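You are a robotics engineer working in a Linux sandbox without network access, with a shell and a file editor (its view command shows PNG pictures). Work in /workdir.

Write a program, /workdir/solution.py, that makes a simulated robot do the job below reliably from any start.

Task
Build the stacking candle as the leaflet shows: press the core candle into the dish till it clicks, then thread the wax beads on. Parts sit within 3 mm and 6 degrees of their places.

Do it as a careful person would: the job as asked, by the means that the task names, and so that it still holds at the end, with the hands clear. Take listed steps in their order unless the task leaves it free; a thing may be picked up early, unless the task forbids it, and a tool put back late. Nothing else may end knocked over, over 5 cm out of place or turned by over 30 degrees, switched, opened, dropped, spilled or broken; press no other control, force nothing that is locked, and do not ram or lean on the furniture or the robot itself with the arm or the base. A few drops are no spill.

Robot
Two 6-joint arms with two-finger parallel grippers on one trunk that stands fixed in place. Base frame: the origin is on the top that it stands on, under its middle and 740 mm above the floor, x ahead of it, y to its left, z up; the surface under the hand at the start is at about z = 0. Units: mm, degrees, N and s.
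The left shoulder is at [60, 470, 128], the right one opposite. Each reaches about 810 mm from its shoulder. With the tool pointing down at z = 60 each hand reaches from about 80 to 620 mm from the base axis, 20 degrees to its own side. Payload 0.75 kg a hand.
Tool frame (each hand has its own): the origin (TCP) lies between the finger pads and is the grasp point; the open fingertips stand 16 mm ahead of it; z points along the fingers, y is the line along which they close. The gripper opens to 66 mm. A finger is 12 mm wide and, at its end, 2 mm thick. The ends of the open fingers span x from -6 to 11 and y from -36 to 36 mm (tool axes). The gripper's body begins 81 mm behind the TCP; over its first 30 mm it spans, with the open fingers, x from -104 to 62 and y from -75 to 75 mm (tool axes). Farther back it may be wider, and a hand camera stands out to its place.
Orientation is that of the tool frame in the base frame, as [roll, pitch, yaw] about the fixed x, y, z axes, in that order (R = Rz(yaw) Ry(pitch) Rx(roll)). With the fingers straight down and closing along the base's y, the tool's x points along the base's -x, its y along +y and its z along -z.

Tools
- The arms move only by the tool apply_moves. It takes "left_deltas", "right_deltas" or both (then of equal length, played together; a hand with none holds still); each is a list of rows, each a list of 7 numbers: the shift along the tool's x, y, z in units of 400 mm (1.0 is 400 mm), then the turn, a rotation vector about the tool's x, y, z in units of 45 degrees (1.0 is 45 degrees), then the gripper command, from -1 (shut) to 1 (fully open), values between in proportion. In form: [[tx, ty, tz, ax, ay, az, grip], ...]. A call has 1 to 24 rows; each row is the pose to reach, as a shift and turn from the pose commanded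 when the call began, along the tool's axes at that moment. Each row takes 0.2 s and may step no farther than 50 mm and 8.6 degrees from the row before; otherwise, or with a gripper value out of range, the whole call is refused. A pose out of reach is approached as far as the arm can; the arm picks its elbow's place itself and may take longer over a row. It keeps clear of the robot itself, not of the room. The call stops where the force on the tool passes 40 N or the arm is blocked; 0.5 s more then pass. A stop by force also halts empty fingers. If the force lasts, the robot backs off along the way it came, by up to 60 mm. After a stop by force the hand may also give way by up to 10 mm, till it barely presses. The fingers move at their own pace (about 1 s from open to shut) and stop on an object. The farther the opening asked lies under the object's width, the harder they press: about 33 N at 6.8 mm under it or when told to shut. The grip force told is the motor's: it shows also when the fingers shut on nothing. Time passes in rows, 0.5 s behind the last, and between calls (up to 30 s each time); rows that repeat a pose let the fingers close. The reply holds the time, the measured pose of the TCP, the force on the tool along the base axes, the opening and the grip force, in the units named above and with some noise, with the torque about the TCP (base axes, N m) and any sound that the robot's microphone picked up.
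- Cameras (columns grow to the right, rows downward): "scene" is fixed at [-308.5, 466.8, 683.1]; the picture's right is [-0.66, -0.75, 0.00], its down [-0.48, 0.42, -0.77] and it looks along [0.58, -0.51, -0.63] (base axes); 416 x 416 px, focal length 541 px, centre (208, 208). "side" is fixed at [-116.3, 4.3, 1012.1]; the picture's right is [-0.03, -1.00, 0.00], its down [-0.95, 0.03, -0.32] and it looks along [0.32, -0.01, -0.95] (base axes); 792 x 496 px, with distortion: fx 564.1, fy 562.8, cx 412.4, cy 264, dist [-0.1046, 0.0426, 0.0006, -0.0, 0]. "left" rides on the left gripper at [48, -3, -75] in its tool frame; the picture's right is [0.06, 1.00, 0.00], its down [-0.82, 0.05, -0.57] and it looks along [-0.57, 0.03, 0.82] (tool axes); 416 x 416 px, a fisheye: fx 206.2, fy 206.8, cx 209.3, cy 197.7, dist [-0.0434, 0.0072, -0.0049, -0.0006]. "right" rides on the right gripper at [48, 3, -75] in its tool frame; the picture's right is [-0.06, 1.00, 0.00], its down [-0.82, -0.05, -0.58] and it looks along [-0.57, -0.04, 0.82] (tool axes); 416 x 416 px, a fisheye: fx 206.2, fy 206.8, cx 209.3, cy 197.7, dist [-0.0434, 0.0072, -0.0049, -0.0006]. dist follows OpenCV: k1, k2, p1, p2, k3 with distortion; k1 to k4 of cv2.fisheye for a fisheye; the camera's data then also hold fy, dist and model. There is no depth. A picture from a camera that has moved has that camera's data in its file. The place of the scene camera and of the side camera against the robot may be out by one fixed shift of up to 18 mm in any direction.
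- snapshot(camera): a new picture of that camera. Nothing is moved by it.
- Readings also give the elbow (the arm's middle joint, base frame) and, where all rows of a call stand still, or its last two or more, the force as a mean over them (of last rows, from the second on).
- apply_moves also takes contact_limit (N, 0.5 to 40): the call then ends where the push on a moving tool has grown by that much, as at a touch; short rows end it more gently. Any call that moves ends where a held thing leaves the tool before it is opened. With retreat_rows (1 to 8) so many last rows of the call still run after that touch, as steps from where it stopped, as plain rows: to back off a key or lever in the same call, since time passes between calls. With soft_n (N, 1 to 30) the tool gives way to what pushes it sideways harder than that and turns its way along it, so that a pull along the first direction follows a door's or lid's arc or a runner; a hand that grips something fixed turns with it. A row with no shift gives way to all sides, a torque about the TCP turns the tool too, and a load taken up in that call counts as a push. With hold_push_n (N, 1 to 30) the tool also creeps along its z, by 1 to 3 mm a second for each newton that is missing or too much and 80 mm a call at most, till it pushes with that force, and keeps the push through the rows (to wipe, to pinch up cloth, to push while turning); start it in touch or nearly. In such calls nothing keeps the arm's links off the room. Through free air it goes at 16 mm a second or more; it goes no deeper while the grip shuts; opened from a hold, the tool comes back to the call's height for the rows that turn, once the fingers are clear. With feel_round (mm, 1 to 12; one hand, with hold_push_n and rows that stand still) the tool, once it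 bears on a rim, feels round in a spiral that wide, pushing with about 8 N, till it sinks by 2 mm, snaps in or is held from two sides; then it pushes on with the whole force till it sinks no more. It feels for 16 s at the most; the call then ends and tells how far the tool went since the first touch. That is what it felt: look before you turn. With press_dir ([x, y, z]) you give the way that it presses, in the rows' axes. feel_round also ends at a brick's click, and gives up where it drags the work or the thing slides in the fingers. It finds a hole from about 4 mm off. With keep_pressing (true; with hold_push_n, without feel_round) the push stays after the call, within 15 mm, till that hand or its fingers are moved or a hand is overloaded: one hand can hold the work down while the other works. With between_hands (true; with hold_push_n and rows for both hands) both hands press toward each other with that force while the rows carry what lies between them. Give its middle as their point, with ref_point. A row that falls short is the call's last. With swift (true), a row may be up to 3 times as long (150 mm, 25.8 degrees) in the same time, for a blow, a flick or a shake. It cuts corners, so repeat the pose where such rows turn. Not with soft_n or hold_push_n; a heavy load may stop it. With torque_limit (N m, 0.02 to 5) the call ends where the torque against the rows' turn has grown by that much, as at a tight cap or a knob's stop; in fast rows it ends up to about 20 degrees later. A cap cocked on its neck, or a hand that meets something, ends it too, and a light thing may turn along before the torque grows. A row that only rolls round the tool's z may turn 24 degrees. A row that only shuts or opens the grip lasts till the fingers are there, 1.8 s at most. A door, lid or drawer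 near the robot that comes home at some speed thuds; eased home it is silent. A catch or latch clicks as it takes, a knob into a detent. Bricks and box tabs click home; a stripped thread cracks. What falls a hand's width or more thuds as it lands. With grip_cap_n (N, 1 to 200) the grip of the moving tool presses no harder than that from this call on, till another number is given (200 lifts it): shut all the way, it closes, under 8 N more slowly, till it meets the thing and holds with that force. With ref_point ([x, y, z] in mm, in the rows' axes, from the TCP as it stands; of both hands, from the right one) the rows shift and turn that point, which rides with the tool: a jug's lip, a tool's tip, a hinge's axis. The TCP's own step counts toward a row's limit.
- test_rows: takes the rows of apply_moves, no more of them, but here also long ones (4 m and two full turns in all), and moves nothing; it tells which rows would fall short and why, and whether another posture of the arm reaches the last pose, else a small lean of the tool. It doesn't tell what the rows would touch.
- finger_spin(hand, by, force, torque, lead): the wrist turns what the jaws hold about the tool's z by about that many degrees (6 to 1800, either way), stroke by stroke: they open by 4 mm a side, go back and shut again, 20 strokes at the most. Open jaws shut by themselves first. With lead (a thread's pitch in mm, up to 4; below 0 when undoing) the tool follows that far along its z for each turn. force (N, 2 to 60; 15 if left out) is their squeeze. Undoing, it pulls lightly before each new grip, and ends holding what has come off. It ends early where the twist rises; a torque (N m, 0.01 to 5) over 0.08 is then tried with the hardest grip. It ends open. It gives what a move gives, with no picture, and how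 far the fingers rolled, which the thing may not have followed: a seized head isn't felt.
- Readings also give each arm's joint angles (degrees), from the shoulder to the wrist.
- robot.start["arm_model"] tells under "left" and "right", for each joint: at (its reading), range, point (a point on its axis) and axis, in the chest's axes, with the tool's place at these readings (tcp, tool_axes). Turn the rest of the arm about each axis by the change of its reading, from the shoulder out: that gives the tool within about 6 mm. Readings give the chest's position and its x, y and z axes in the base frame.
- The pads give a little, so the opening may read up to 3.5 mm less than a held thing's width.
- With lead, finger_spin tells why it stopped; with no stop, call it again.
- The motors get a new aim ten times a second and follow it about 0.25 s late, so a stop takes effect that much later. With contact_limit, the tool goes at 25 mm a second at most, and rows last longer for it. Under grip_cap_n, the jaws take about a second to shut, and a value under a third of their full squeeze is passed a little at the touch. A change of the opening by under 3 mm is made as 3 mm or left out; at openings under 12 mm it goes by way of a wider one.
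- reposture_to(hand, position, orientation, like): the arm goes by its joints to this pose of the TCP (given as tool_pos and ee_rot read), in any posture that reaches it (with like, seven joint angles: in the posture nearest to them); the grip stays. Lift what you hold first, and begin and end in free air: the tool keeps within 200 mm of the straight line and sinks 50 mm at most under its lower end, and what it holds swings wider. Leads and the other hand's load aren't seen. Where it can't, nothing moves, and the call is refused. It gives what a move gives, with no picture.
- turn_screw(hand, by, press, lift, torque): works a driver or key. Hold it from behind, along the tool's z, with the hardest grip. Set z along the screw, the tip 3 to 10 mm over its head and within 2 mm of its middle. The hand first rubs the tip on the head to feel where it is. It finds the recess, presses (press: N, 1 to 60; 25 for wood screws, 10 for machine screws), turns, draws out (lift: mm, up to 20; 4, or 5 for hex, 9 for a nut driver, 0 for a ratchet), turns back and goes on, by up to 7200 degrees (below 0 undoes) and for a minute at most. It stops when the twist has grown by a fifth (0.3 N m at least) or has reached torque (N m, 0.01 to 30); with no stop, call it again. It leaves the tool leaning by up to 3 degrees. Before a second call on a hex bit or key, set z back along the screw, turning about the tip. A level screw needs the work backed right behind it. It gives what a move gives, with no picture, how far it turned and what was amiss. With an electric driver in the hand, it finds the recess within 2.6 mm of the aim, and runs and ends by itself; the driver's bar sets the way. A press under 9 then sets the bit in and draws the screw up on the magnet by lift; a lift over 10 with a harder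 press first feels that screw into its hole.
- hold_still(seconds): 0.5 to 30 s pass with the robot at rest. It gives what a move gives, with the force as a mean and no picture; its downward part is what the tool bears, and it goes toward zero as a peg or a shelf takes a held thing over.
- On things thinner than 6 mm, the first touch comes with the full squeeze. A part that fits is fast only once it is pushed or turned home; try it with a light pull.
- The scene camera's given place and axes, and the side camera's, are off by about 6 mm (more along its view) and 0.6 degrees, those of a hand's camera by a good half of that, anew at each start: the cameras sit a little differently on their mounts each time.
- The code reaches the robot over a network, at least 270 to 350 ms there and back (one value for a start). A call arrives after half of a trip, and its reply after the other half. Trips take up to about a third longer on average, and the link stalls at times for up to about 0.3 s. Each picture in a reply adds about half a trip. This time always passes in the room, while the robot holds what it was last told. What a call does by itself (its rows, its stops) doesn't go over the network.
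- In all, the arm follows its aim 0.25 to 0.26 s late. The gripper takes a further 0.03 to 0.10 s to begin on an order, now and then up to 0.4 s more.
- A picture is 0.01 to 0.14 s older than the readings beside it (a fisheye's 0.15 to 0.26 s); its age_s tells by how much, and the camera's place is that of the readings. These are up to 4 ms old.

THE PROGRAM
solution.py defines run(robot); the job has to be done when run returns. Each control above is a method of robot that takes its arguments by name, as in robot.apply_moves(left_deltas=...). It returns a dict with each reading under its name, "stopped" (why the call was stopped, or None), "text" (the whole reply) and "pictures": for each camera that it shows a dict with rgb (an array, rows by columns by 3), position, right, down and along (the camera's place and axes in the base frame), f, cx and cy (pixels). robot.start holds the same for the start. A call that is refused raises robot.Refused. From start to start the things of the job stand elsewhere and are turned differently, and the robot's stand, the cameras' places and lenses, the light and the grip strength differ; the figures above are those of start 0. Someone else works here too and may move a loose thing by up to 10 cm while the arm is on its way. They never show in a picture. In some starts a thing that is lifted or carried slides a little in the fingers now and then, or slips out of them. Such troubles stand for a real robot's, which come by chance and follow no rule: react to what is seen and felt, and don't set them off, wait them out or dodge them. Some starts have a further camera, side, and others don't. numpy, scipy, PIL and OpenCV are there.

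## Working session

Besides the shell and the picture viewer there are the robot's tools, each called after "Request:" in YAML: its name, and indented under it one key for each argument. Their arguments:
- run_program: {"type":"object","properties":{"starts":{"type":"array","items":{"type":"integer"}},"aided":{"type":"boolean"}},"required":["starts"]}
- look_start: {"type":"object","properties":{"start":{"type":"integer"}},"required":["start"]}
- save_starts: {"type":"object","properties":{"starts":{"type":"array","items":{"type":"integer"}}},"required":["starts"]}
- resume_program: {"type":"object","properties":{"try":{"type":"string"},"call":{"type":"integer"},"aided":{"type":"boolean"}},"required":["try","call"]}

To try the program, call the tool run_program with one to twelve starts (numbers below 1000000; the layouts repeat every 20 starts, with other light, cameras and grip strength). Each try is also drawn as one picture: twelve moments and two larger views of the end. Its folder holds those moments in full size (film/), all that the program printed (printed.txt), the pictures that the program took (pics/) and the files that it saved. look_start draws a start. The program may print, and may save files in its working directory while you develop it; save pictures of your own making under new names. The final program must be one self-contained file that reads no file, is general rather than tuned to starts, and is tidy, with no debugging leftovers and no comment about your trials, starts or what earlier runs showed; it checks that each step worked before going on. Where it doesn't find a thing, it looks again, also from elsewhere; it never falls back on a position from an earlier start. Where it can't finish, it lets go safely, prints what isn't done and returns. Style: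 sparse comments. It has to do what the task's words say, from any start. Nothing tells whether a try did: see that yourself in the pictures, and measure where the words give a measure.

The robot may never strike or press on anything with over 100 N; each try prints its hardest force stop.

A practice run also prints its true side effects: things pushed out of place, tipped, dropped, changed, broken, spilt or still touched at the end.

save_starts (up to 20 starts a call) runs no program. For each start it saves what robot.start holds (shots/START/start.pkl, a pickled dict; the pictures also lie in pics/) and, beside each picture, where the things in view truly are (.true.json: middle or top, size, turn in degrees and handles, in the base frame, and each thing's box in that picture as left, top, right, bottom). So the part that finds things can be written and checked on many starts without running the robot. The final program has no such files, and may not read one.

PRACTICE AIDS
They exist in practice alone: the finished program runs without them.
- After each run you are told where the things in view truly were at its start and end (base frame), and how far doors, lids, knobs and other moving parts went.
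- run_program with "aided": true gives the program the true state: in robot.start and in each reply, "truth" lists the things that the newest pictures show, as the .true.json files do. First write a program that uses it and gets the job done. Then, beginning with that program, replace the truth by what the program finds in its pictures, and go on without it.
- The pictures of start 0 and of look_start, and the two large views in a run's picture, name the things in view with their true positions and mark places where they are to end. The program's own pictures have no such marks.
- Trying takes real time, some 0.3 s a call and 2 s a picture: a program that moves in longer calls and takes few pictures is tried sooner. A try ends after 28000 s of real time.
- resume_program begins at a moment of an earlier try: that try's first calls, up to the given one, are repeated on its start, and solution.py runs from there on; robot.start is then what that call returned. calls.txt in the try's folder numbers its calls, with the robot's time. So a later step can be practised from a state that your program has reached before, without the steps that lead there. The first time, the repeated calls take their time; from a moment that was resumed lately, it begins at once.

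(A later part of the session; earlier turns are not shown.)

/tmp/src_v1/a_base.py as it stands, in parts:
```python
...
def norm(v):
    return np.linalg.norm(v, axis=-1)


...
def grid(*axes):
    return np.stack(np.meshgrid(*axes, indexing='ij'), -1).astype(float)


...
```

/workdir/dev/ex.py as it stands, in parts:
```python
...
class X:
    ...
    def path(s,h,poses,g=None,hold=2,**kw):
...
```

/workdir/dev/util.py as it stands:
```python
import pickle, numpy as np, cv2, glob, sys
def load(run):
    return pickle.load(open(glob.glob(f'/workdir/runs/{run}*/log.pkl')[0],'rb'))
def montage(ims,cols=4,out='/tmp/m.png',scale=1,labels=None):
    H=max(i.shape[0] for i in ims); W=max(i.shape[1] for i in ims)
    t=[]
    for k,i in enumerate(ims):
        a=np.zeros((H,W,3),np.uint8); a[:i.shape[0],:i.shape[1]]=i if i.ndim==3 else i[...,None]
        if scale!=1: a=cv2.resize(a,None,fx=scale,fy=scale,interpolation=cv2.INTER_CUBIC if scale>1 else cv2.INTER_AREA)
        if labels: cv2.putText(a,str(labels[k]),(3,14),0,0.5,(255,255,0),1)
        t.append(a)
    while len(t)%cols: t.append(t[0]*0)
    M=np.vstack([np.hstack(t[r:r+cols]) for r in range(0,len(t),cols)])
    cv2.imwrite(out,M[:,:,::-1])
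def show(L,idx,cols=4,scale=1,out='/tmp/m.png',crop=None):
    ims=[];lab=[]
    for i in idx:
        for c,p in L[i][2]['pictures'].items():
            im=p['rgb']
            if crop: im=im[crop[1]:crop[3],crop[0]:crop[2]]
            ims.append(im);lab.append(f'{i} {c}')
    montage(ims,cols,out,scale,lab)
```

```bash
cd /workdir; cat src/g_plan.py src/h_job.py src/z_dev.py
```

```text
# ---------------------------------------------------------------- choosing grips

class Planner(Rig):
    """Chooses the arm and the grip with which a part can be both picked up and put in its place."""
    PAD, END = np.array([3.5, 0, 9.5]), np.array([3.5, 0, 16])
    BACK, LIFT = 75.0, 60.0

    def rate(self, arm, p, R, opening, part, spare=3.0):
        """The cost of each row of tool poses, endless where one is out of reach or touches something."""
        q = arm.solve(p, R)
        slack = arm.slack(q).min(-1)
        cost, able = np.full(len(q), np.inf), slack > spare
        if able.any():
            X, radii = arm.spheres(q[able], opening, loaded=False)
            ground, near, leeway = ((d - radii).min((1, 2)) for d in (
                self.scene.board.distance(X), self.scene.distance(X, [part]), self.scene.leeway(X)))
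            cost[able] = (3 * np.exp(-slack[able] / 9) + 3 * np.exp(-near.clip(0) / 8) + (15 - leeway).clip(0) / 20
                          + np.where((ground > 1.5) & (near > 3), 0, np.inf))
        return cost

    def opening_for(self, part):
        return min(part.width + 22, OPEN)

    def heights(self, part):
        """The heights of the part's middle between which it has to come straight down onto its place."""
        mouth = self.scene.dish.p[2]
        if part is self.scene.core:
            return mouth + part.half + 25, mouth + part.half - Dish.DEPTH - 12
        tip = mouth - Dish.DEPTH + 2 * self.scene.core.half
        return tip + part.half + 22, max(self.seat(part), tip - 100)

    def seat(self, bead):
        beads = self.scene.beads
        return self.scene.dish.p[2] + sum(2 * b.half for b in beads[:beads.index(bead)]) + bead.half

    def placing(self, arm, part, held, spare=3.0):
        """The best turn of the part over the dish for this grip, with its cost."""
        turns = np.arange(0, 360, 7.5)
        Q = self.scene.board.R @ spin(2, turns)
        R = (Q @ held[1].T)[:, None]
        middles = self.scene.dish.p * [1, 1, 0] + np.linspace(*self.heights(part), 3)[:, None] * UP
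        cost = self.rate(arm, middles - R @ held[0], R, self.opening_for(part), part, spare)
        cost += 0.8 * (R[:, 0, :, 2] @ self.scene.board.R[:, 0]).clip(0)
        if part.sides:
            cost += 2.5 * (turns % (360 / part.sides) != 0)
        return cost.min(), Q[cost.argmin()]

    def plan(self, part):
        """The arm, and the part's pose in that hand (and the part's axes that this is meant for)."""
        step = 360 / part.sides if part.sides else 15
        options = []
        for axes in [part.R] + [part.R @ FLIP] * part.reversible:
            for tilt in (20, 28, 34, 40, 45, 55, 65, -25, -40):
                azimuth, grip = grid(np.arange(90, 450, step), part.grips).reshape(-1, 2).T
                turn = inv(aim(azimuth, tilt))
                offset = self.PAD - turn[..., 2] * grip[:, None]
                R = (axes @ inv(turn))[:, None]
                p = part.p - (R @ offset[:, None, :, None])[..., 0]
                p = np.concatenate([p, p - R[..., 2] * self.BACK / 2, p - R[..., 2] * self.BACK, p + UP * self.LIFT], 1)
                for arm in self.arms:
                    cost = self.rate(arm, p, R, self.opening_for(part), part)
                    cost += 1.5 * (grip - part.grips[0]) / np.ptp(part.grips) + abs(tilt - 40) / 15
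                    cost += norm(arm.solve(p[:, 2], R[:, 0]) - arm.q).clip(0, 40) / 60
                    k = cost.argmin()
                    if np.isfinite(cost[k]):
                        held = offset[k], turn[k]
                        options.append((cost[k] + self.placing(arm, part, held)[0], arm, held, axes))
        cost, *best = min(options, key=lambda option: option[0], default=[np.inf])
        if not np.isfinite(cost):
            raise Trouble(f'there is no way to take the {part.name} and put it in its place')
        self.dbg = cost
        arm, held, part.R = best
        return arm, held

    def plan_push(self):
        """The arm and the steepest pose in which the fingers' ends can bear on the core's shoulder."""
        azimuth, tilt = grid(range(0, 360, 15), range(8, 33, 4)).reshape(-1, 2).T
        R, core = aim(azimuth, tilt), self.scene.core
        p = core.placed(core.SHOULDER * UP) - R @ self.END
        cost = np.array([self.rate(arm, p[:, None] + np.outer([-20, 35], UP), R[:, None], 24, core) for arm in self.arms]) + tilt / 5
        if not np.isfinite(cost.min()):
            raise Trouble('no hand reaches the top of the core')
        a, k = np.unravel_index(cost.argmin(), cost.shape)
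        return self.arms[a], R[k]


# ---------------------------------------------------------------- the job

GENTLE = 7
class Builder(Planner):
    # Places to look from, for the left arm: x, y, z, azimuth and tilt of the tool.
    STATIONS = [(310, 290, 315, -35, 0), (200, 150, 310, 0, 0), (190, 240, 310, -90, 0),
                (400, 210, 295, -90, 0), (330, 330, 310, 10, 0)]
    MORE_STATIONS = [(250, 60, 300, -120, 5), (300, 130, 300, 0, 0), (380, 60, 290, -60, 20), (250, 330, 300, 80, 0)]

    def tour(self, arm, stations):
        for x, y, z, azimuth, tilt in stations:
            self.travel(arm, np.array([x, y * arm.side, z], float), aim(azimuth * arm.side, tilt))
            view = self.look(arm)
            if view:
                yield view

    def survey(self):
        scene, views = self.scene, []
        for arm in self.arms:
            self.rise(arm)
        for arm in self.arms:
            seen = list(self.tour(arm, self.STATIONS))
            if len(arm.sightings) < 4:
                seen += self.tour(arm, self.MORE_STATIONS)
            if len(arm.sightings) < 2:
                raise Trouble(f'the {arm.name} hand does not see the work board')
            views += seen[1:]
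        scene.mast = np.mean([arm.error[6:8] for arm in self.arms], 0)
        for part in (scene.dish, scene.core, *scene.beads):
            if not scene.seek(part, views):
                self.search(part)
        scene.holder.p = scene.core.p * [1, 1, 0] + (Board.TOP + scene.holder.half) * UP

    def search(self, part):
        """Looks for a lost part from place after place."""
        last, part.p, views = part.p, None, []
        for arm in sorted(self.arms, key=lambda arm: 0 if last is None else norm(arm.shoulder - last)):
            self.set_grip(arm, OPEN)
            for view in self.tour(arm, self.STATIONS + self.MORE_STATIONS):
                views.append(view)
                if len(views) > 1 and self.scene.seek(part, views, fallen=True):
                    return
        raise Trouble(f'the {part.name} is nowhere to be seen')

    def pose_for(self, p, R, held):
        """The tool pose that goes with this pose of the part."""
        R = R @ held[1].T
        return p - R @ held[0], R

    def near(self, arm, p, R, distance, turn):
        at, axes = arm.pose()
        return norm(at - p) < distance and norm(rotvec(R @ axes.T)) < turn

    def come_over(self, part):
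        """Brings a hand to a short way off the part, and makes sure that it still lies there."""
        seen_by = None
        for _ in range(8):
            arm, held = self.plan(part)
            p, R = self.pose_for(part.p, part.R, held)
            p = p - self.BACK * R[:, 2]
            if seen_by is arm and self.near(arm, p, R, 25, 20):
                return arm, held
            arm.grip = self.opening_for(part)
            self.travel(arm, p, R)
            view, seen_by = self.look(arm), arm
            if not self.scene.update(part, view):
                seen_by = None
                self.search(part)
        raise Trouble(f'the {part.name} is not found again')

    def fetch(self, part):
        arm, held = self.come_over(part)
        planned = part.p
        for back in (self.BACK, 22, 0, 0, 0):
            p, R = self.pose_for(part.p, part.R, held)
            if back in (0, self.BACK) and self.near(arm, p - back * R[:, 2], R, 1.8 if back == 0 else 10, 4):
                if back == 0:
                    break
                continue
            self.reach(arm, p - back * R[:, 2], R, settle=1 if back == 0 else 0)
            if self.scene.examine(part, [self.look(arm)], 6) < 0.3 or norm(part.p - planned) > 12:
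                self.withdraw(arm)
                raise Trouble(f'the {part.name} is not where it was')
        p, R = arm.pose()
        self.set_grip(arm, 0)
        if abs(arm.opening + 1 - part.width) > 4.5:
            self.set_grip(arm, self.opening_for(part))
            self.withdraw(arm)
            raise Trouble(f'the grip on the {part.name} is not right')
        part.p = part.p - R[:, 1] * ((part.p - p) @ R[:, 1])
        arm.take(part, p, R)
        p, R = arm.pose()
        self.reach(arm, p + 28 * UP, R, pace=8)
        self.reach(arm, p + self.LIFT * UP, R)
        return arm

    def withdraw(self, arm):
        p, R = arm.pose()
        self.reach(arm, p - self.BACK * R[:, 2], R)

    def watch(self, arm):
        """Looks at how the part sits in the hand and where the dish is. Returns the part's match."""
        view, part = self.look(arm), arm.load
        part.p, part.R = view.p + view.R @ arm.held[0], view.R @ arm.held[1]
        share = self.scene.examine_held(part, view)
        if share > 0.22:
            arm.take(part, view.p, view.R)
        return view, share

    def bring_over(self, arm):
        """Carries the load to above its place and gives the turn that it is to have there."""
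        part, scene = arm.load, self.scene
        self.watch(arm)
        for _ in range(4):
            cost, Q = self.placing(arm, part, arm.held, spare=0)
            if not np.isfinite(cost):
                raise Trouble(f'the {part.name} cannot be put in its place as it is held')
            planned = scene.dish.p
            self.travel(arm, *self.pose_for(np.r_[planned[:2], self.heights(part)[0]], Q, arm.held))
            view, _ = self.watch(arm)
            if not scene.examine_dish(view, part) and not scene.seek(scene.dish, [view]):
                raise Trouble('the dish is not where it was')
            if norm(scene.dish.p - planned) < 15:
                return Q
        raise Trouble('the dish does not stay in its place')

    def lower(self, arm, Q, z, **options):
        """Moves the load's middle to this height on the candle's axis."""
        self.reach(arm, *self.pose_for(np.r_[self.scene.dish.p[:2], z], Q, arm.held), **options)

    def centre(self, arm, Q, z, within, rounds):
        """Moves and looks till the load's lower end is on the candle's axis."""
        part = arm.load
        for _ in range(rounds):
            self.lower(arm, Q, z, settle=2)
            view, share = self.watch(arm)
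            sure = self.scene.examine_dish(view, part) and share > 0.15
            miss = norm((part.placed(-part.half * UP) - self.scene.dish.p)[:2])
            if sure and miss < within and angle(part.R[:, 2], UP) < 2.5:
                return True
        return sure and miss < 2 * within

    def let_go(self, arm):
        part, arm.load = arm.load, None
        self.set_grip(arm, self.opening_for(part))
        self.withdraw(arm)

    def seat_core(self, arm):
        scene, core = self.scene, self.scene.core
        core.sunk = 0
        Q = self.bring_over(arm)
        mouth = scene.dish.p[2] + core.half
        self.centre(arm, Q, mouth + 12, 3, 2)
        if not self.centre(arm, Q, mouth + 4, 0.9, 5):
            raise Trouble('the core does not come over the socket')
        for depth in (3, 10, Dish.DEPTH - 2):
            self.lower(arm, Q, mouth - depth, pace=5, free=False)
        clicked = self.press(arm, GENTLE)
        self.let_go(arm)
        scene.dish.core, core.sunk = core, Dish.DEPTH
        scene.examine_dish(self.look(arm), lean=1)
        if not clicked:
            self.push_home()

    def press(self, arm, most):
        """Presses down step by step, and eases off again. Tells whether it clicked."""
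        (p, R), heard, start = arm.command, len(self.sounds), arm.pose()[0]
        for depth in range(3, 60, 3):
            self.play(arm, [arm.joints(p - (depth - d) * UP, R) for d in (1.5, 0, 0)])
            clicked = 'snap' in self.sounds[heard:]
            if clicked or arm.force[2] > most or start[2] - arm.pose()[0][2] > 12:
                break
        sunk = start[2] - arm.pose()[0][2]
        self.play(arm, arm.joints(p - np.linspace(depth, sunk, 5)[:, None] * UP, R))
        return clicked

    def push_home(self):
        """Presses the core on its shoulder, with the fingers shut round the wick."""
        scene, core = self.scene, self.scene.core
        arm, R = self.plan_push()
        arm.grip = 24
        self.travel(arm, core.placed((core.SHOULDER + 35) * UP) - R @ self.END, R)
        for above in (15, 1, 1, 1):
            if not scene.examine_dish(self.look(arm), lean=1):
                raise Trouble('the core does not stand in the dish')
            p = core.placed((core.SHOULDER + above) * UP) - R @ self.END
            if not self.near(arm, p, R, 1.5, 3):
                self.reach(arm, p, R, settle=1)
        self.set_grip(arm, 0)
        clicked = self.press(arm, 34)
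        self.set_grip(arm, 24)
        self.reach(arm, p + 35 * UP, R)
        scene.examine_dish(self.look(arm), lean=1)
        return clicked

    def thread(self, arm):
        scene, bead = self.scene, arm.load
        Q = self.bring_over(arm)
        top, low = self.heights(bead)
        if not self.centre(arm, Q, top - 8, 1.5, 4):
            raise Trouble(f'the {bead.name} does not come over the candle')
        for z in np.linspace(top - 8, low + 1.5, int((top - low) / 22) + 2)[1:]:
            self.lower(arm, Q, z, pace=8, free=False)
        self.let_go(arm)
        bead.p, bead.R = np.r_[scene.dish.p[:2], self.seat(bead)], Q
        scene.dish.covered, scene.core.sunk = True, Dish.DEPTH + bead.p[2] + bead.half - scene.dish.p[2]
        scene.stack.append(bead)

    def build(self):
        scene = self.scene
        self.survey()
        scene.core.sunk = 2 * scene.holder.half
        self.seat_core(self.fetch(scene.core))
        if GENTLE < 10: return
        for bead in scene.beads:
            self.thread(self.fetch(bead))
        for arm in self.arms:
            self.park(arm)


def run(robot):
    Builder(robot).build()


# ---- dev footer
import pickle as _pk, time as _tm, traceback as _tb
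np.set_printoptions(precision=1, suppress=True, linewidth=220)
_LOG, _OUT, _T = [], [], {}
def _say(*a): _OUT.append(f'{len(_LOG)-1:4d} ' + ' '.join(f'{x:.2f}' if isinstance(x, float) else str(x) for x in a))
def _key(n): return 'dish' if n == 'candle dish' else n.split()[0]
class _Robot:
    def __init__(s, r):
        s.r, s.start, s.Refused = r, r.start, r.Refused; s.note('start', None, r.start)
    def note(s, n, k, r):
        _LOG.append((n, k, r))
        for t in r.get('truth', []): _T[_key(t['name'])] = t
        if r.get('stopped'): _say('STOP', r['stopped'])
        if r.get('heard'): _say('HEARD', r['heard'])
        if n != 'start' and 'out of reach' in r.get('text', ''): _say('OUT OF REACH')
    def __getattr__(s, n):
        def f(**k):
            r = getattr(s.r, n)(**k); s.note(n, k, r); return r
        return f
_G = [None]
def _true(part):
    t = _T.get(_key(part.name))
    if not t or _G[0] is None or part.p is None: return ''
    b0, b1 = _G[0]; M = b1.R @ b0.R.T
    p = b1.p + M @ (part.p - (15 * UP if part.name == 'dish' else 0) - b0.p)
    return f"err {p - t['centre']} tilt {angle(part.R[:, 2], UP):.0f}/{t['tilt']} true {np.array(t['centre'])}"
def _wrap(cls, name, after, before=None):
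    f = getattr(cls, name)
    def g(s, *a, **k):
        if before: before(s, *a)
        r = f(s, *a, **k)
        if after: after(s, r, *a)
        return r
    setattr(cls, name, g)
def _look(s, v, arm):
    if _G[0] is None and 'dish' in _T and s.scene.board:
        _G[0] = s.scene.board, Board(*_T['dish']['centre'][:2], _T['dish']['yaw'] + 90)
    if v is None: return _say('look none')
    n = len(arm.sightings); ok = n > getattr(arm, '_n', 0); arm._n = n
    v._i = len(_LOG) - 1; _LOG[-1][2]['view'] = dict(p=v.p, R=v.R, mount=v.mount, opening=arm.opening, gain=np.median(arm.gains[-9:], 0) if arm.gains else np.ones(3), ok=ok, board=(s.scene.board.p, s.scene.board.R),
        parts={t.name: (t.p, t.R) for t in s.scene.things()}, held=arm.held, load=arm.load and arm.load.name, sunk=s.scene.core.sunk, stack=len(s.scene.stack))
    _say('look', arm.name[0], 'ok' if ok else 'NOLOC', v.p, f'az {heading(v.R[:,2]):.0f} t {angle(v.R[:,2],-UP):.0f} shift', arm.shift)
_wrap(Rig, 'look', _look)
_wrap(Scene, 'seek', lambda s, r, part, *a: (r or len(a[0]) > 1) and _say('  seek', part.name[:6], r, s.dbg.round(2).tolist()[:9], _true(part)))
_wrap(Scene, 'update', lambda s, r, part, *a: _say('  update', part.name[:6], r, _true(part)))
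_ex = Scene.examine
def _examine(s, part, views, reach=10):
    r = _ex(s, part, views, reach)
    if reach == 6: _say('  examine', part.name[:6], r, _true(part))
    return r
Scene.examine = _examine
_wrap(Scene, 'examine_held', lambda s, r, part, v: _say('  held', part.name[:6], r, v.R.T @ (part.p - v.p), _true(part)))
_wrap(Scene, 'examine_dish', lambda s, r, v, load=None: _say('  dish', r, *s.dbg, _true(s.dish), *(['miss', (load.placed(-load.half * UP) - s.dish.p)] if load else [])))
_wrap(Planner, 'plan', lambda s, r, part: _say('plan', part.name[:6], r[0].name, s.dbg, r[1][0], f'tilt {angle(r[1][1][:,2],-UP):.0f}'))
_wrap(Rig, 'route', lambda s, r, arm, goal: _say('route', arm.name[0], len(r), goal))
_wrap(Rig, 'reach', lambda s, r, arm, p, R: _say('  reach', p, 'off', arm.pose()[0] - p, f'{norm(rotvec(R @ arm.pose()[1].T)):.1f} F', arm.force))
_wrap(Rig, 'set_grip', lambda s, r, arm, o: _say('  grip', o, arm.opening))
def _play(s, r, arm, c):
    if getattr(s, '_pr', 0): _say('    press', arm.pose()[0], 'F', arm.force, arm.opening, r[arm.name + '_grip_force'])
_wrap(Rig, 'play', _play)
_wrap(Builder, 'press', lambda s, *a: setattr(s, '_pr', 0), lambda s, *a: setattr(s, '_pr', 1))
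_run = run
def run(robot):
    t0 = _tm.process_time()
    try: _run(_Robot(robot))
    except Exception: _say(_tb.format_exc()); print(_tb.format_exc()[-400:])
    finally:
        for n, k, r in _LOG[1:]:
            r.pop('text', None) if not r.get('stopped') else None
        open('trace.txt', 'w').write('\n'.join(_OUT) + '\n'); _pk.dump(_LOG, open('log.pkl', 'wb')); print('calls', len(_LOG), 'cpu', round(_tm.process_time() - t0))
```

```bash
cd /workdir; ls runs | tail -30; cat dev/sub.py dev/v.py dev/t19.py dev/t22.py; cat dev/lib.py | head -60
```

```text
002_start7
004_start0
005_start0
006_start0
007_start0
007_start10
007_start13
007_start19
007_start2
007_start24
007_start38
007_start7
008_start0
009_start0
010_start0
011_start0
012_start0
013_start0
014_start0
015_start0
016_start0
016_start21
016_start42
016_start63
def sub(f,*pairs):
    s=open('/workdir/src/'+f).read()
    for a,b in zip(pairs[::2],pairs[1::2]):
        assert a in s,(f,a)
        s=s.replace(a,b)
    open('/workdir/src/'+f,'w').write(s)
def cut(f,a,b,new):
    s=open('/workdir/src/'+f).read(); i=s.index(a); j=s.index(b,i) if b else len(s)
    open('/workdir/src/'+f,'w').write(s[:i]+new+s[j:])
"""python v.py RUN i j k ... : draws logged views with the parts' estimates"""
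from lib import *
def logged(L,i,post=True):
    r=L[i][2]; d=r['view']; pic=list(r['pictures'].values())[0]
    v=View(pic,d['p'],d['R'],d['mount'],d['opening']); v.balance(d['gain']); S=Scene(); S.board=Board(0,0,0); S.board.p,S.board.R=d['board']; S.core.sunk=d['sunk']
    for t in [S.dish,S.core,S.holder]+S.beads:
        if t.name in d['parts']: t.p,t.R=d['parts'][t.name]
    S.stack=S.beads[:d['stack']]; S.dish.covered=d['stack']>0; load=None
    if S.core.p is not None and S.dish.p is not None and norm((S.core.p-S.dish.p)[:2])<15 and d['load']!='core candle': S.dish.core=S.core
    if d['load']:
        load=[t for t in S.things() if t.name==d['load']][0]; load.p,load.R=v.p+v.R@d['held'][0],v.R@d['held'][1]
    v.d=d; return v,S,load
if __name__=='__main__':
    L=load(sys.argv[1]); ims=[]; idx=[a for a in sys.argv[2:] if a.isdigit()]; sc=1 if 's' in sys.argv else 2
    for i in idx:
        v,S,ld=logged(L,int(i))
        ims.append(draw(v,[] if 'raw' in sys.argv else [t for t in S.things() if t is not S.holder]+[S.board],sc))
    montage(ims,min(len(ims),4//sc),labels=idx)
from lib import *
ims=[]
for run in sorted(glob.glob('/workdir/runs/007_*')):
    V=cached(run); S=Scene(); S.board=V[0].board
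    W=[v for h in('left','right') for v in [v for v in V if v.h==h][:5]]
    T=V[9].truth; t0=time.time(); o=''
    for part in [S.dish,S.core]+S.beads:
        ok=S.seek(part,W); k=key(part.name); t=T[k]
        if not ok: o+=f'\n  {k} MISSING {S.dbg}'; continue
        c=part.p-(15*UP if k=='dish' else 0)
        o+=f'\n  {k:7s}{c-t["centre"]} tilt {angle(part.R[:,2],UP):.0f}/{t["tilt"]} {S.dbg}'
    print(run[-8:],o)
"""offline check of held / pre-grasp fits on aided logs"""
from v import *
import lib
def truths(L):
    T={}; out=[]
    for n,k,r in L:
        for t in r.get('truth',[]): T[key(t['name'])]=t
        out.append(dict(T))
    return out
def cases(run):
    L=load(run); TT=truths(L); b1=Board(*TT[30]['dish']['centre'][:2],TT[30]['dish']['yaw']+90)
    for i,(n,k,r) in enumerate(L):
        if 'view' not in r or i<30: continue
        v,S,ld=logged(L,i); M=S.board.R@b1.R.T
        now={key(t['name']):t for t in r.get('truth',[])}
        part=ld or min([t for t in S.things() if t not in(S.dish,S.holder,S.dish.core) and t not in S.stack],key=lambda t:norm(t.p-v.p),default=None)
        if part is None or norm(part.p-v.p)>100 or key(part.name) not in now: continue
        t=now[key(part.name)]; yield i,v,S,part,ld is not None,S.board.p+M@(np.array(t['centre'])-b1.p),t
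if __name__=='__main__':
    rng=np.random.default_rng(0); res={}
    for run in sys.argv[1:]:
        for i,v,S,part,held,p,t in cases(run):
            R0=part.R
            for rep in range(3):
                part.p=p+v.R@(rng.normal(0,[2,.4,2])); part.R=R0
                sh=S.examine_held(part,v) if held else S.examine(part,[v],6)
                h=unit(v.R[:,2]*[1,1,0]); e=part.p-p
                res.setdefault((key(part.name),held),[]).append([e@h,e@np.cross(UP,h),e[2],min(angle(part.R[:,2],UP),angle(part.R[:,2],-UP))-min(t['tilt'],180-t['tilt']),sh])
    for k,x in res.items(): x=np.array(x); print(f'{k[0]:7s}',int(k[1]),len(x),'mean',x.mean(0),'sd',x.std(0),'minshare %.2f'%x[:,4].min(),'max %.1f'%norm(x[:,:3]).max())
import glob,pickle,sys,time,__main__
for f in sorted(glob.glob('/workdir/src/[a-y]_*.py')): exec(compile(open(f).read(),f,'exec'))
from util import montage,load
np.set_printoptions(precision=2,suppress=True,linewidth=200)
def rpose(r,h): return np.array(r[h+'_tool_pos'],float), Rotation.from_euler('xyz',r[h+'_ee_rot'],degrees=True).as_matrix()
def mount_of(r,h,pic):
    p,R=rpose(r,h); return R.T@(pic['position']-p), R.T@Rotation.from_matrix(np.array([pic['right'],pic['down'],pic['along']]).T).as_matrix()
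def draw(view,things,scale=2,im=None,col=(255,0,255)):
    im=cv2.resize(view.rgb.clip(0,255).astype('u1'),None,fx=scale,fy=scale,interpolation=cv2.INTER_CUBIC) if im is None else im
    for t in things:
        for X,n,l in t.outlines(view):
            for u in view.project(X): cv2.circle(im,tuple(((u+.5)*scale-.5).round().astype(int).tolist()),1,col,-1)
    return im
def key(n): return 'dish' if n=='candle dish' else n.split()[0]
def localised(run):
    """views of a logged run, in the true frame"""
    L=pickle.load(open(run+'/log.pkl','rb')); st=L[0][2]; arms={h:Arm(h,st) for h in('left','right')}; out=[]; truth={}; board=None
    for i,(n,k,r) in enumerate(L):
        if 'clock' in r: last=r
        for t in r.get('truth',[]): truth[key(t['name'])]=t
        if n!='snapshot' or k['camera'] not in arms: continue
        if board is None: T=truth['dish']; board=Board(*T['centre'][:2],T['yaw']+90)
        h=k['camera']; pic=r['pictures'][h]; a=arms[h]; a.read(last); v=a.view(pic,a.opening)
        if not a.sightings:
            b=Board.seek(v)
            if b is None: continue
            a.gains.append(b.gain(v)); v=a.view(pic,a.opening); M=board.R@b.R.T; v.p,v.R=board.p+M@(v.p-b.p),M@v.R
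            fit([v],board,[12,12,8,4,4,4],(30,20,14,10),mover=v)
        v.ok=a.locate(v,board); g=board.gain(v) if v.ok else None
        if g is not None: a.gains.append(g)
        v.truth=dict(truth); v.i=i; v.h=h; v.opening=a.opening; v.board=board; v.run=run; v.raw=None; v.rgb=v.rgb.clip(0,255).round().astype('u1'); out.append(v)
    return out
def cached(run):
    import os
    f='/tmp/loc_'+os.path.basename(run)+'.pkl'
    if not os.path.exists(f): pickle.dump([v.__dict__ for v in localised(run)],open(f,'wb'))
    out=[]
    for d in pickle.load(open(f,'rb')):
        v=View.__new__(View); v.__dict__=d; v.rgb=v.rgb.astype('f4'); out.append(v)
    return out
__main__.Board=Board
```

```bash
cd /workdir; cat runs/016_start42/trace.txt | cut -c1-190; cat runs/016_start42/printed.txt | head -20
```

```text
   2 route r 1 [ 13.1 -19.2  92.6   2.1  96.8 -11.5]
   3 route l 1 [-35.8  -7.6  81.8   0.  105.8  -0.8]
   5 look l ok [325.2 287.9 312.4] az 173 t 2 shift [1.4 0.1 0.3]
   5 route l 1 [-69.1  -1.6  75.7   1.1 104.4 -69.1]
   7 look l ok [209.5 149.4 310.1] az 101 t 1 shift [0.5 0.  0.3]
   7 route l 1 [-65.3 -19.2  93.7   1.1 103.   24.7]
  10 look l ok [189.3 239.9 310.3] az -45 t 0 shift [ 0.1 -0.  -0.4]
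  10 route l 1 [-39.5  11.4  62.    1.3 104.3  50.7]
  12 look l ok [400.4 208.6 295.7] az 77 t 0 shift [ 0.4  0.1 -0.1]
  12 route l 1 [-29.3 -13.2  88.5   1.4 102.4 -39.1]
  15 look l ok [329.  331.  310.2] az 143 t 0 shift [0.  0.1 0.4]
  15 route l 1 [-13.5 -23.5  96.   -0.8  95.3  11.2]
  16 route r 1 [ 35.8  -7.6  81.8   0.  105.8   0.8]
  18 look r ok [ 365.8 -295.3  322.1] az -70 t 6 shift [13.1  1.4  3.6]
  18 route r 1 [ 69.6  -3.8  79.    7.6 104.5  71.7]
  20 look r ok [ 188.2 -152.   306. ] az -27 t 1 shift [ 0.1 -0.5  0.5]
  20 route r 1 [ 62.9 -18.9  93.4   8.1 105.  -25.1]
  23 look r ok [ 189.8 -243.6  311.1] az 30 t 1 shift [-0.9  0.1 -0.7]
  23 route r 1 [ 36.6  11.2  62.5   8.  106.1 -51.2]
  25 look r ok [ 402.3 -211.5  293.7] az -24 t 0 shift [-0.   0.3  0. ]
  25 route r 1 [ 27.5 -13.4  88.6   7.7 104.9  39.6]
  28 look r ok [ 330.3 -330.7  310.7] az -35 t 0 shift [-0.2 -0.4 -0.3]
  28   seek dish True [0.86, 0.84, 0.88] err [ 0.3 -0.  -0.2] tilt 0/0 true [355. -31.  26.]
  28   seek core c True [0.19, 0.6, 0.11] err [-1.3  0.9  0.5] tilt 0/0 true [425.  99. 113.]
  28   seek pink f True [0.97] err [ 1.4 -0.1  0.6] tilt 22/23 true [ 482. -313.   21.]
  28   seek yellow True [0.94, 0.94, 0.76, 0.23, 0.2, 0.23, 0.21, 0.25, 0.14] err [ 0.1 -0.3  0. ] tilt 0/0 true [432. 196.  21.]
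  28   seek green  True [0.93] err [ 0.7  0.3 -0.5] tilt 0/0 true [ 453. -141.   29.]
  28   seek white  True [0.82, 0.2, 0.18] err [0.5 0.7 1. ] tilt 15/16 true [197. 149.  14.]
  28   seek purple True [0.92, 0.92, 0.91] err [1.1 0.1 0.1] tilt 0/0 true [ 323. -221.   24.]
  28   seek orange True [0.96, 0.36, 0.18] err [-0.1 -0.1 -0. ] tilt 0/0 true [380. 292.   8.]
  28   seek blue c True [0.93, 0.18] err [ 0.5  0.3 -0. ] tilt 0/0 true [ 190. -198.   14.]
  28 plan core c left 0.75 [ 8.6  0.  15.6] tilt 40
  28 route r 1 [ 12.2 -24.9  97.3   9.6  97.6 -10.3]
  29 route l 2 [-66.8  19.8  79.4  41.9  74.5 -89.9]
  32 look l ok [392.8  82.9 186.5] az 16 t 40 shift [0.1 0.1 0.2]
  32   update core c True err [-0.2  0.2  0.6] tilt 0/0 true [425.  99. 113.]
  32 plan core c left 0.10 [ 8.6  0.  15.6] tilt 40
  33   reach [427.5  90.1 148. ] off [-1.1 -0.3 -0.6] 0.2 F [ 0.1 -1.1  2.2]
  34 look l ok [426.1  90.1 147.2] az 15 t 40 shift [-0.1  0.1  0. ]
  34   examine core c 0.83 err [-1.2  0.3  0.8] tilt 0/0 true [425.  99. 113.]
  35   reach [440.1  93.7 131.3] off [-0.2 -0.5 -0.7] 0.1 F [ 0.  -1.4  3.3]
  36 look l ok [440.   92.9 130.6] az 15 t 40 shift [ 0.1 -0.1 -0. ]
  36   examine core c 0.90 err [-0.5  0.3  0.5] tilt 0/0 true [425.  99. 113.]
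  37   grip 0 10.70
  38   reach [440.3  93.2 157.4] off [ 0.6 -0.5 -9.9] 1.3 F [-0.5  0.1 -5. ]
  39   reach [440.3  93.2 189.4] off [ 0.6 -0.2 -8.8] 1.0 F [-0.2  0.5 -5.1]
  40 look l ok [441.   93.1 180.7] az 16 t 40 shift [-0.1  0.1  0.1]
  40   held core c 0.86 [ 5.   0.3 14.6] err [1.6 1.7 1.2] tilt 1/0 true [425.  98. 165.]
  40 route l 2 [-49.6  27.7  68.1 -35.4  61.1  65.9]
  44 look l ok [379.5 -29.7 179.1] az -103 t 40 shift [-0.1  0.2 -0.3]
  44   held core c 0.86 [ 5.5  0.2 14.1] err [ 0.7 -0.7  0.7] tilt 0/0 true [356. -28. 164.]
  44   dish True 0.86 41.40 err [0.3 0.4 0. ] tilt 0/0 true [355. -31.  26.] miss [ 1.3  2.2 21.2]
  47   reach [378.1 -31.5 169.8] off [-0.6 -0.6 -0.5] 0.3 F [-2.4  2.5  0.3]
  48 look l ok [377.6 -32.2 169.2] az -104 t 40 shift [ 0.1 -0.  -0.2]
  48   held core c 0.90 [ 5.2  0.2 13.7] err [ 0.8 -1.2  1.4] tilt 0/0 true [354. -30. 154.]
  48   dish True 0.87 42.00 err [ 0.1  0.4 -0. ] tilt 0/0 true [355. -31.  26.] miss [-0.5 -0.6 11.9]
  51   reach [377.9 -31.7 161.3] off [ 0.7  0.9 -1. ] 0.4 F [-4.3  6.2 -1.2]
  52 look l ok [378.4 -30.7 160.4] az -104 t 40 shift [-0.  -0.1 -0. ]
  52   held core c 0.90 [ 4.6  0.3 13.1] err [ 0.7 -0.7  2.4] tilt 0/0 true [355. -29. 145.]
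  52   dish True 0.90 43.92 err [ 0.1  0.5 -0. ] tilt 0/0 true [355. -31.  26.] miss [1.  1.4 3.9]
  53   reach [377.9 -31.4 160.5] off [ 0.  -0.5  0.2] 0.2 F [-0.7  0.8  1. ]
  54 look l ok [377.9 -31.6 160.8] az -104 t 41 shift [-0.1  0.1  0.1]
  54   held core c 0.88 [ 4.6  0.3 12.7] err [ 0.2 -0.4  2.2] tilt 0/1 true [355. -30. 146.]
  54   dish True 0.88 42.22 err [0.  0.7 0. ] tilt 0/0 true [355. -31.  26.] miss [ 0.2 -0.2  4.7]
  55   reach [377.8 -31.5 153.1] off [ 0.5  0.  -0.9] 0.1 F [0.  0.  2.5]
  56   reach [377.8 -31.5 146.1] off [-0.1  0.   0.4] 0.3 F [ 1.  -1.   4.7]
  57   reach [377.8 -31.5 140.1] off [-0.  -0.1  1.5] 0.2 F [0.3 0.1 4.8]
  58     press [378.  -32.1 141.6] F [ 2.3 -0.5  7.4] 10.70 24.30
  59     press [378.  -32.2 141.5] F [-1.2  1.7  6.2] 10.70 23.90
  60   grip 34.00 33.60
  61   reach [389.4  15.7 198.1] off [ 1.   0.9 -4.8] 0.7 F [ 6.7 -6.7 -0.5]
  62 look l ok [390.5  16.4 193.1] az -103 t 41 shift [-0.1  0.  -0.1]
  62   dish True 0.82 159.19 err [-0.   0.6 -0.1] tilt 1/0 true [355. -31.  26.]
  62 route l 1 [-13.6 -23.4  95.8  -0.7  95.4  11.1]
  64 route r 1 [53.4 28.3 41.4  8.6 98.1 -4.3]
  66 look r ok [370.4 -36.4 267.9] az 60 t 12 shift [-0.5  0.4 -0.2]
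  66   dish True 0.77 91.12 err [-0.2  0.6  0. ] tilt 2/0 true [355. -31.  26.]
  68   reach [373.1 -31.7 250.8] off [ 1.   1.  -2.5] 0.2 F [6.1 9.1 6.2]
  69 look r ok [373.9 -31.1 247.9] az 60 t 12 shift [-0.1 -0.  -0.2]
  69   dish True 0.76 99.36 err [0.1 0.5 0.1] tilt 2/0 true [355. -31.  26.]
  71   reach [374.9 -30.  236.9] off [ 0.5  0.5 -3.1] 0.5 F [-0.7 -0.2 -2.3]
  72 look r ok [375.2 -29.6 233.7] az 59 t 12 shift [-0.  -0.1 -0.1]
  72   dish True 0.78 106.96 err [0.1 0.3 0.1] tilt 2/0 true [355. -31.  26.]
  74   reach [374.1 -31.  236.9] off [-0.2 -0.1 -5.7] 1.1 F [ 7.2 10.2  4.3]
  75 look r ok [373.9 -30.9 231.9] az 60 t 11 shift [0.1 0.1 0.4]
  75   dish True 0.78 108.85 err [0.1 0.4 0.1] tilt 2/0 true [355. -31.  26.]
  77   reach [374.2 -31.2 236.8] off [-0.6  0.2 -0.1] 0.5 F [-0.6  0.8 -2.5]
  78   grip 0 0.80
  79     press [374.3 -31.1 237.3] F [7.2 8.9 7.5] 0.80 24.20
  80     press [374.1 -31.4 237.1] F [6.5 8.6 8.8] 0.80 23.60
  81     press [373.7 -32.1 236.9] F [ 5.6  7.9 10.2] 0.80 24.10
  82     press [373.9 -31.8 236.8] F [ 5.9  7.8 11.4] 0.80 24.30
  83     press [373.2 -32.4 236.8] F [3.3 3.6 9.6] 0.80 24.20
  84     press [373.1 -32.3 236.6] F [ 4.9  6.7 13.7] 0.90 24.00
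  85     press [372.7 -32.7 236.6] F [ 2.6  3.7 12.6] 0.90 23.80
  86     press [373.  -32.3 236.5] F [ 4.2  6.5 17.3] 0.90 23.80
  87 HEARD snap
  87     press [374.1 -35.7 235.8] F [ 3.2  1.4 16. ] 0.90 24.10
  88     press [374.4 -34.8 236.5] F [ -6.5 -10.6  -8.5] 0.90 24.00
  89   grip 24 23.80
  90   reach [374.2 -31.2 271.8] off [ 0.3  0.6 -2.5] 0.2 F [ -6.6 -10.4  -6.2]
  91 look r ok [373.8 -30.8 269. ] az 59 t 12 shift [-0.3 -0.  -0. ]
  91   dish True 0.80 95.34 err [0.4 0.4 0. ] tilt 0/0 true [354. -31.  26.]
calls 92 cpu 6
```

View /workdir/start0/pics/000_side.png

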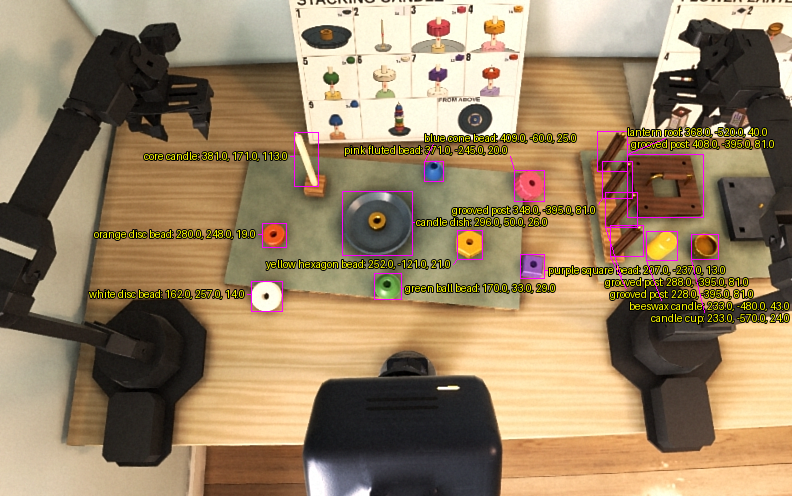

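```bash
cd /workdir; cut -c1-200 runs/016_start21/trace.txt | head -60; cd dev; cat util.py; python - <<'E'
from v import *
L=load('016_start21')
ims=[];lab=[]
for i,(n,k,r) in enumerate(L[:30]):
    if n=='snapshot': ims.append(list(r['pictures'].values())[0]['rgb']); lab.append(str(i))
montage(ims[:8],4,labels=lab)
E
```

```text
   2 route r 1 [ 13.1 -19.2  92.6   2.1  96.8 -11.5]
   3 route l 1 [-35.8  -7.6  81.8   0.  105.8  -0.8]
   5 look none
   5 route l 1 [-66.4   0.2  73.9   0.  105.9 -66.4]
   7 look l ok [209.4 173.3 311.2] az -119 t 4 shift [-1.   0.8 -1.1]
   7 route l 1 [-66.8 -11.9  87.7   3.4 106.7  23.8]
  10 look l ok [181.4 237.5 310.8] az -117 t 1 shift [-0.3 -0.9  0.1]
  10 route l 1 [-42.8  21.9  47.2   4.2 113.2  48. ]
  12 look l ok [397.4 229.7 284. ] az 30 t 2 shift [ 0.   3.3 -3.8]
  12 route l 1 [-35.   -2.   76.3   2.8 108.7 -44.3]
  15 look l ok [328.9 327.8 312.9] az -153 t 1 shift [-0.3  0.  -0.3]
  15 route l 1 [-22.2 -13.6  87.6   1.6  98.6   3.4]
  16 route r 1 [ 35.8  -7.6  81.8   0.  105.8   0.8]
  18 look r ok [ 394.2 -240.8  315. ] az 179 t 2 shift [6.6 2.5 0.7]
  18 route r 1 [ 77.3 -12.6  87.9  -1.  104.1  78.3]
  20 look r ok [ 194.2 -170.6  313.1] az -133 t 1 shift [ 0.1 -1.  -0.3]
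  20 route r 1 [ 76.3 -26.  100.   -1.7 104.7 -12.6]
  23 look r ok [ 192.1 -243.6  311.3] az 43 t 0 shift [-0.2 -0.2  0.7]
  23 route r 1 [ 39.7  -2.5  80.7  -1.4 100.9 -49. ]
  25 look r ok [ 399.8 -206.1  292.2] az -49 t 0 shift [-0.4  0.4  0.7]
  25 route r 1 [ 29.7 -26.8 100.2  -1.6 105.7  41. ]
  28 look r ok [ 331.1 -329.9  311. ] az 32 t 0 shift [ 0.   0.3 -0.1]
  28   seek dish True [0.47, 0.53, 0.0] err [ 1.5  2.7 -0.4] tilt 0/0 true [300. -41.  26.]
  28   seek core c True [0.37, 0.27, 0.46] err [ 210.7 -235.3  -10.5] tilt 0/0 true [368.  90. 113.]
  28   seek pink f True [0.91] err [0.9 0.6 0.1] tilt 0/0 true [ 382. -304.   23.]
  28   seek yellow True [0.64, 0.64, 0.63, 0.22, 0.19, 0.2] err [ 0.5 -0.9  0. ] tilt 0/0 true [209. 299.  10.]
  28   seek green  True [0.85, 0.07] err [ 0.1  0.4 -0.5] tilt 0/0 true [ 180. -171.   29.]
  28   seek white  True [0.75, 0.12, 0.22] err [ 0.8 -0.  -0. ] tilt 0/0 true [318. 263.   8.]
  28   seek purple True [0.9, 0.88, 0.88] err [-0.2  0.2  0.1] tilt 0/0 true [ 299. -218.   24.]
  28   seek orange True [0.7, 0.18, 0.19] err [0.2 0.6 0.1] tilt 30/33 true [154. -29.  17.]
  28   seek blue c True [0.76, 0.23] err [ 0.8  1.  -0.1] tilt 0/0 true [299. 153.  25.]
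  28 plan core c right 7.70 [ 8.6  0.  15.6] tilt 40
  28 route r 1 [ 47.2  26.6  71.1 -37.5  60.1  60.2]
  30 look r NOLOC [582.3 -62.1 174. ] az -1 t 39 shift [0. 0. 0.]
  30   update core c False err [ 210.7 -235.3  -10.5] tilt 0/0 true [368.  90. 113.]
  31   grip 66.00 66.10
  31 route r 1 [ 41.7 -24.5  97.4  -1.4 106.1   8. ]
  33 look r ok [ 311.1 -290.1  315.6] az -16 t 0 shift [ 0.2 -0.  -0. ]
  33 route r 1 [ 77.1  -8.9  84.4  -1.5 103.4  78.4]
  35 look r ok [ 199.1 -150.6  311.1] az 157 t 0 shift [-0.3 -0.5 -0.6]
  35   seek core c True [0.61, 0.62, 0.37, 0.36, 0.47, 0.33] err [ 107.6 -146.  -107. ] tilt 90/0 true [368.  90. 113.]
  35 Traceback (most recent call last):
  File "solution.py", line 1314, in run
    try: _run(_Robot(robot))
         ~~~~^^^^^^^^^^^^^^^
  File "solution.py", line 1247, in run
    Builder(robot).build()
    ~~~~~~~~~~~~~~~~~~~~^^
  File "solution.py", line 1238, in build
    self.seat_core(self.fetch(scene.core))
                   ~~~~~~~~~~^^^^^^^^^^^^
  File "solution.py", line 1097, in fetch
    arm, held = self.come_over(part)
                ~~~~~~~~~~~~~~^^^^^^
  File "solution.py", line 1083, in come_over
    arm, held = self.plan(part)
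                ~~~~~~~~~^^^^^^
  File "solution.py", line 1280, in g
    r = f(s, *a, **k)
  File "solution.py", line 1009, in plan
import pickle, numpy as np, cv2, glob, sys
def load(run):
    return pickle.load(open(glob.glob(f'/workdir/runs/{run}*/log.pkl')[0],'rb'))
def montage(ims,cols=4,out='/tmp/m.png',scale=1,labels=None):
    H=max(i.shape[0] for i in ims); W=max(i.shape[1] for i in ims)
    t=[]
    for k,i in enumerate(ims):
        a=np.zeros((H,W,3),np.uint8); a[:i.shape[0],:i.shape[1]]=i if i.ndim==3 else i[...,None]
        if scale!=1: a=cv2.resize(a,None,fx=scale,fy=scale,interpolation=cv2.INTER_CUBIC if scale>1 else cv2.INTER_AREA)
        if labels: cv2.putText(a,str(labels[k]),(3,14),0,0.5,(255,255,0),1)
        t.append(a)
    while len(t)%cols: t.append(t[0]*0)
    M=np.vstack([np.hstack(t[r:r+cols]) for r in range(0,len(t),cols)])
    cv2.imwrite(out,M[:,:,::-1])
def show(L,idx,cols=4,scale=1,out='/tmp/m.png',crop=None):
    ims=[];lab=[]
    for i in idx:
        for c,p in L[i][2]['pictures'].items():
            im=p['rgb']
            if crop: im=im[crop[1]:crop[3],crop[0]:crop[2]]
            ims.append(im);lab.append(f'{i} {c}')
    montage(ims,cols,out,scale,lab)
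```

View /tmp/m.png

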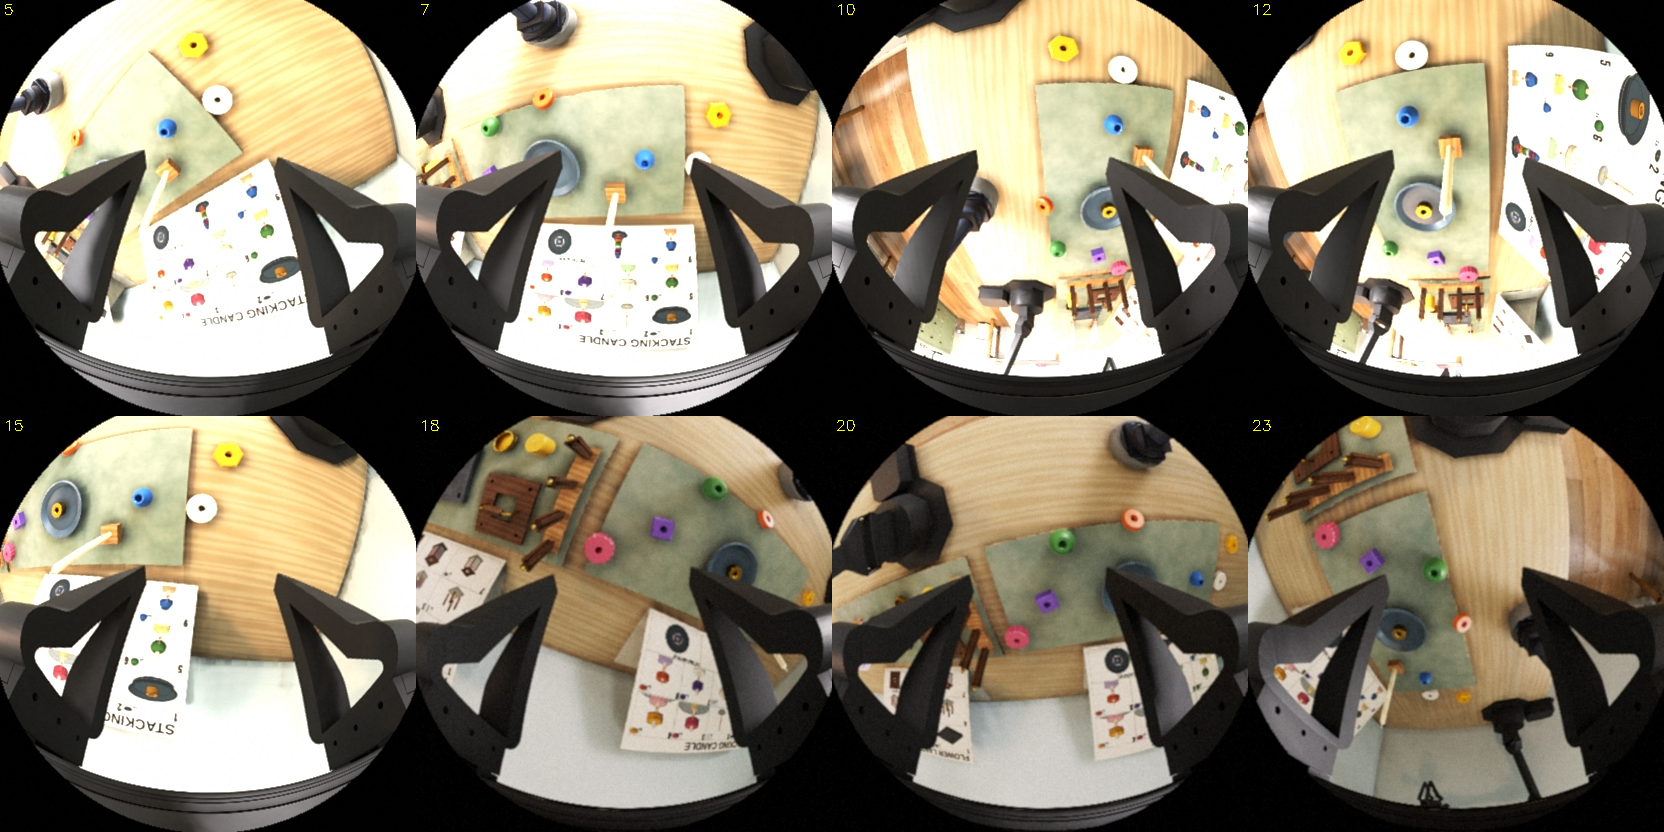

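```bash
cd /workdir/dev; python - <<'E'
from lib import *
import os
res=[]
for s in range(40):
    f=f'/workdir/shots/{s}/start.pkl'
    if not os.path.exists(f): continue
    st=pickle.load(open(f,'rb'))
    for h in('left','right'):
        im=st['pictures'][h]['rgb'].astype(float)
        m=(norm(grid(range(416),range(416))-208)<200)&(im.max(-1)>60)
        m[260:]=False
        res.append((np.median(im[m][:,1]),(im[m].max(-1)>250).mean(),(im[m].min(-1)>250).mean(),s,h))
res.sort()
for r in res[:6]+res[-12:]: print('%.0f %.2f %.2f'%r[:3],r[3:])
ims=[pickle.load(open(f'/workdir/shots/{r[3]}/start.pkl','rb'))['pictures'][r[4]]['rgb'] for r in res[:4]+res[-8:]]
montage(ims,4,labels=[str(r[3:]) for r in res[:4]+res[-8:]],scale=0.8)
E
```

```text
112 0.00 0.00 (6, 'right')
116 0.00 0.00 (10, 'right')
116 0.03 0.00 (26, 'right')
119 0.01 0.00 (25, 'right')
122 0.00 0.00 (31, 'right')
123 0.00 0.00 (30, 'right')
165 0.00 0.00 (11, 'left')
165 0.11 0.08 (9, 'right')
166 0.03 0.02 (22, 'left')
166 0.04 0.00 (23, 'left')
166 0.10 0.06 (2, 'right')
168 0.02 0.00 (6, 'left')
169 0.08 0.03 (14, 'left')
170 0.01 0.00 (10, 'left')
176 0.06 0.03 (1, 'left')
177 0.11 0.08 (9, 'left')
186 0.04 0.02 (31, 'left')
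215 0.45 0.07 (21, 'left')
```

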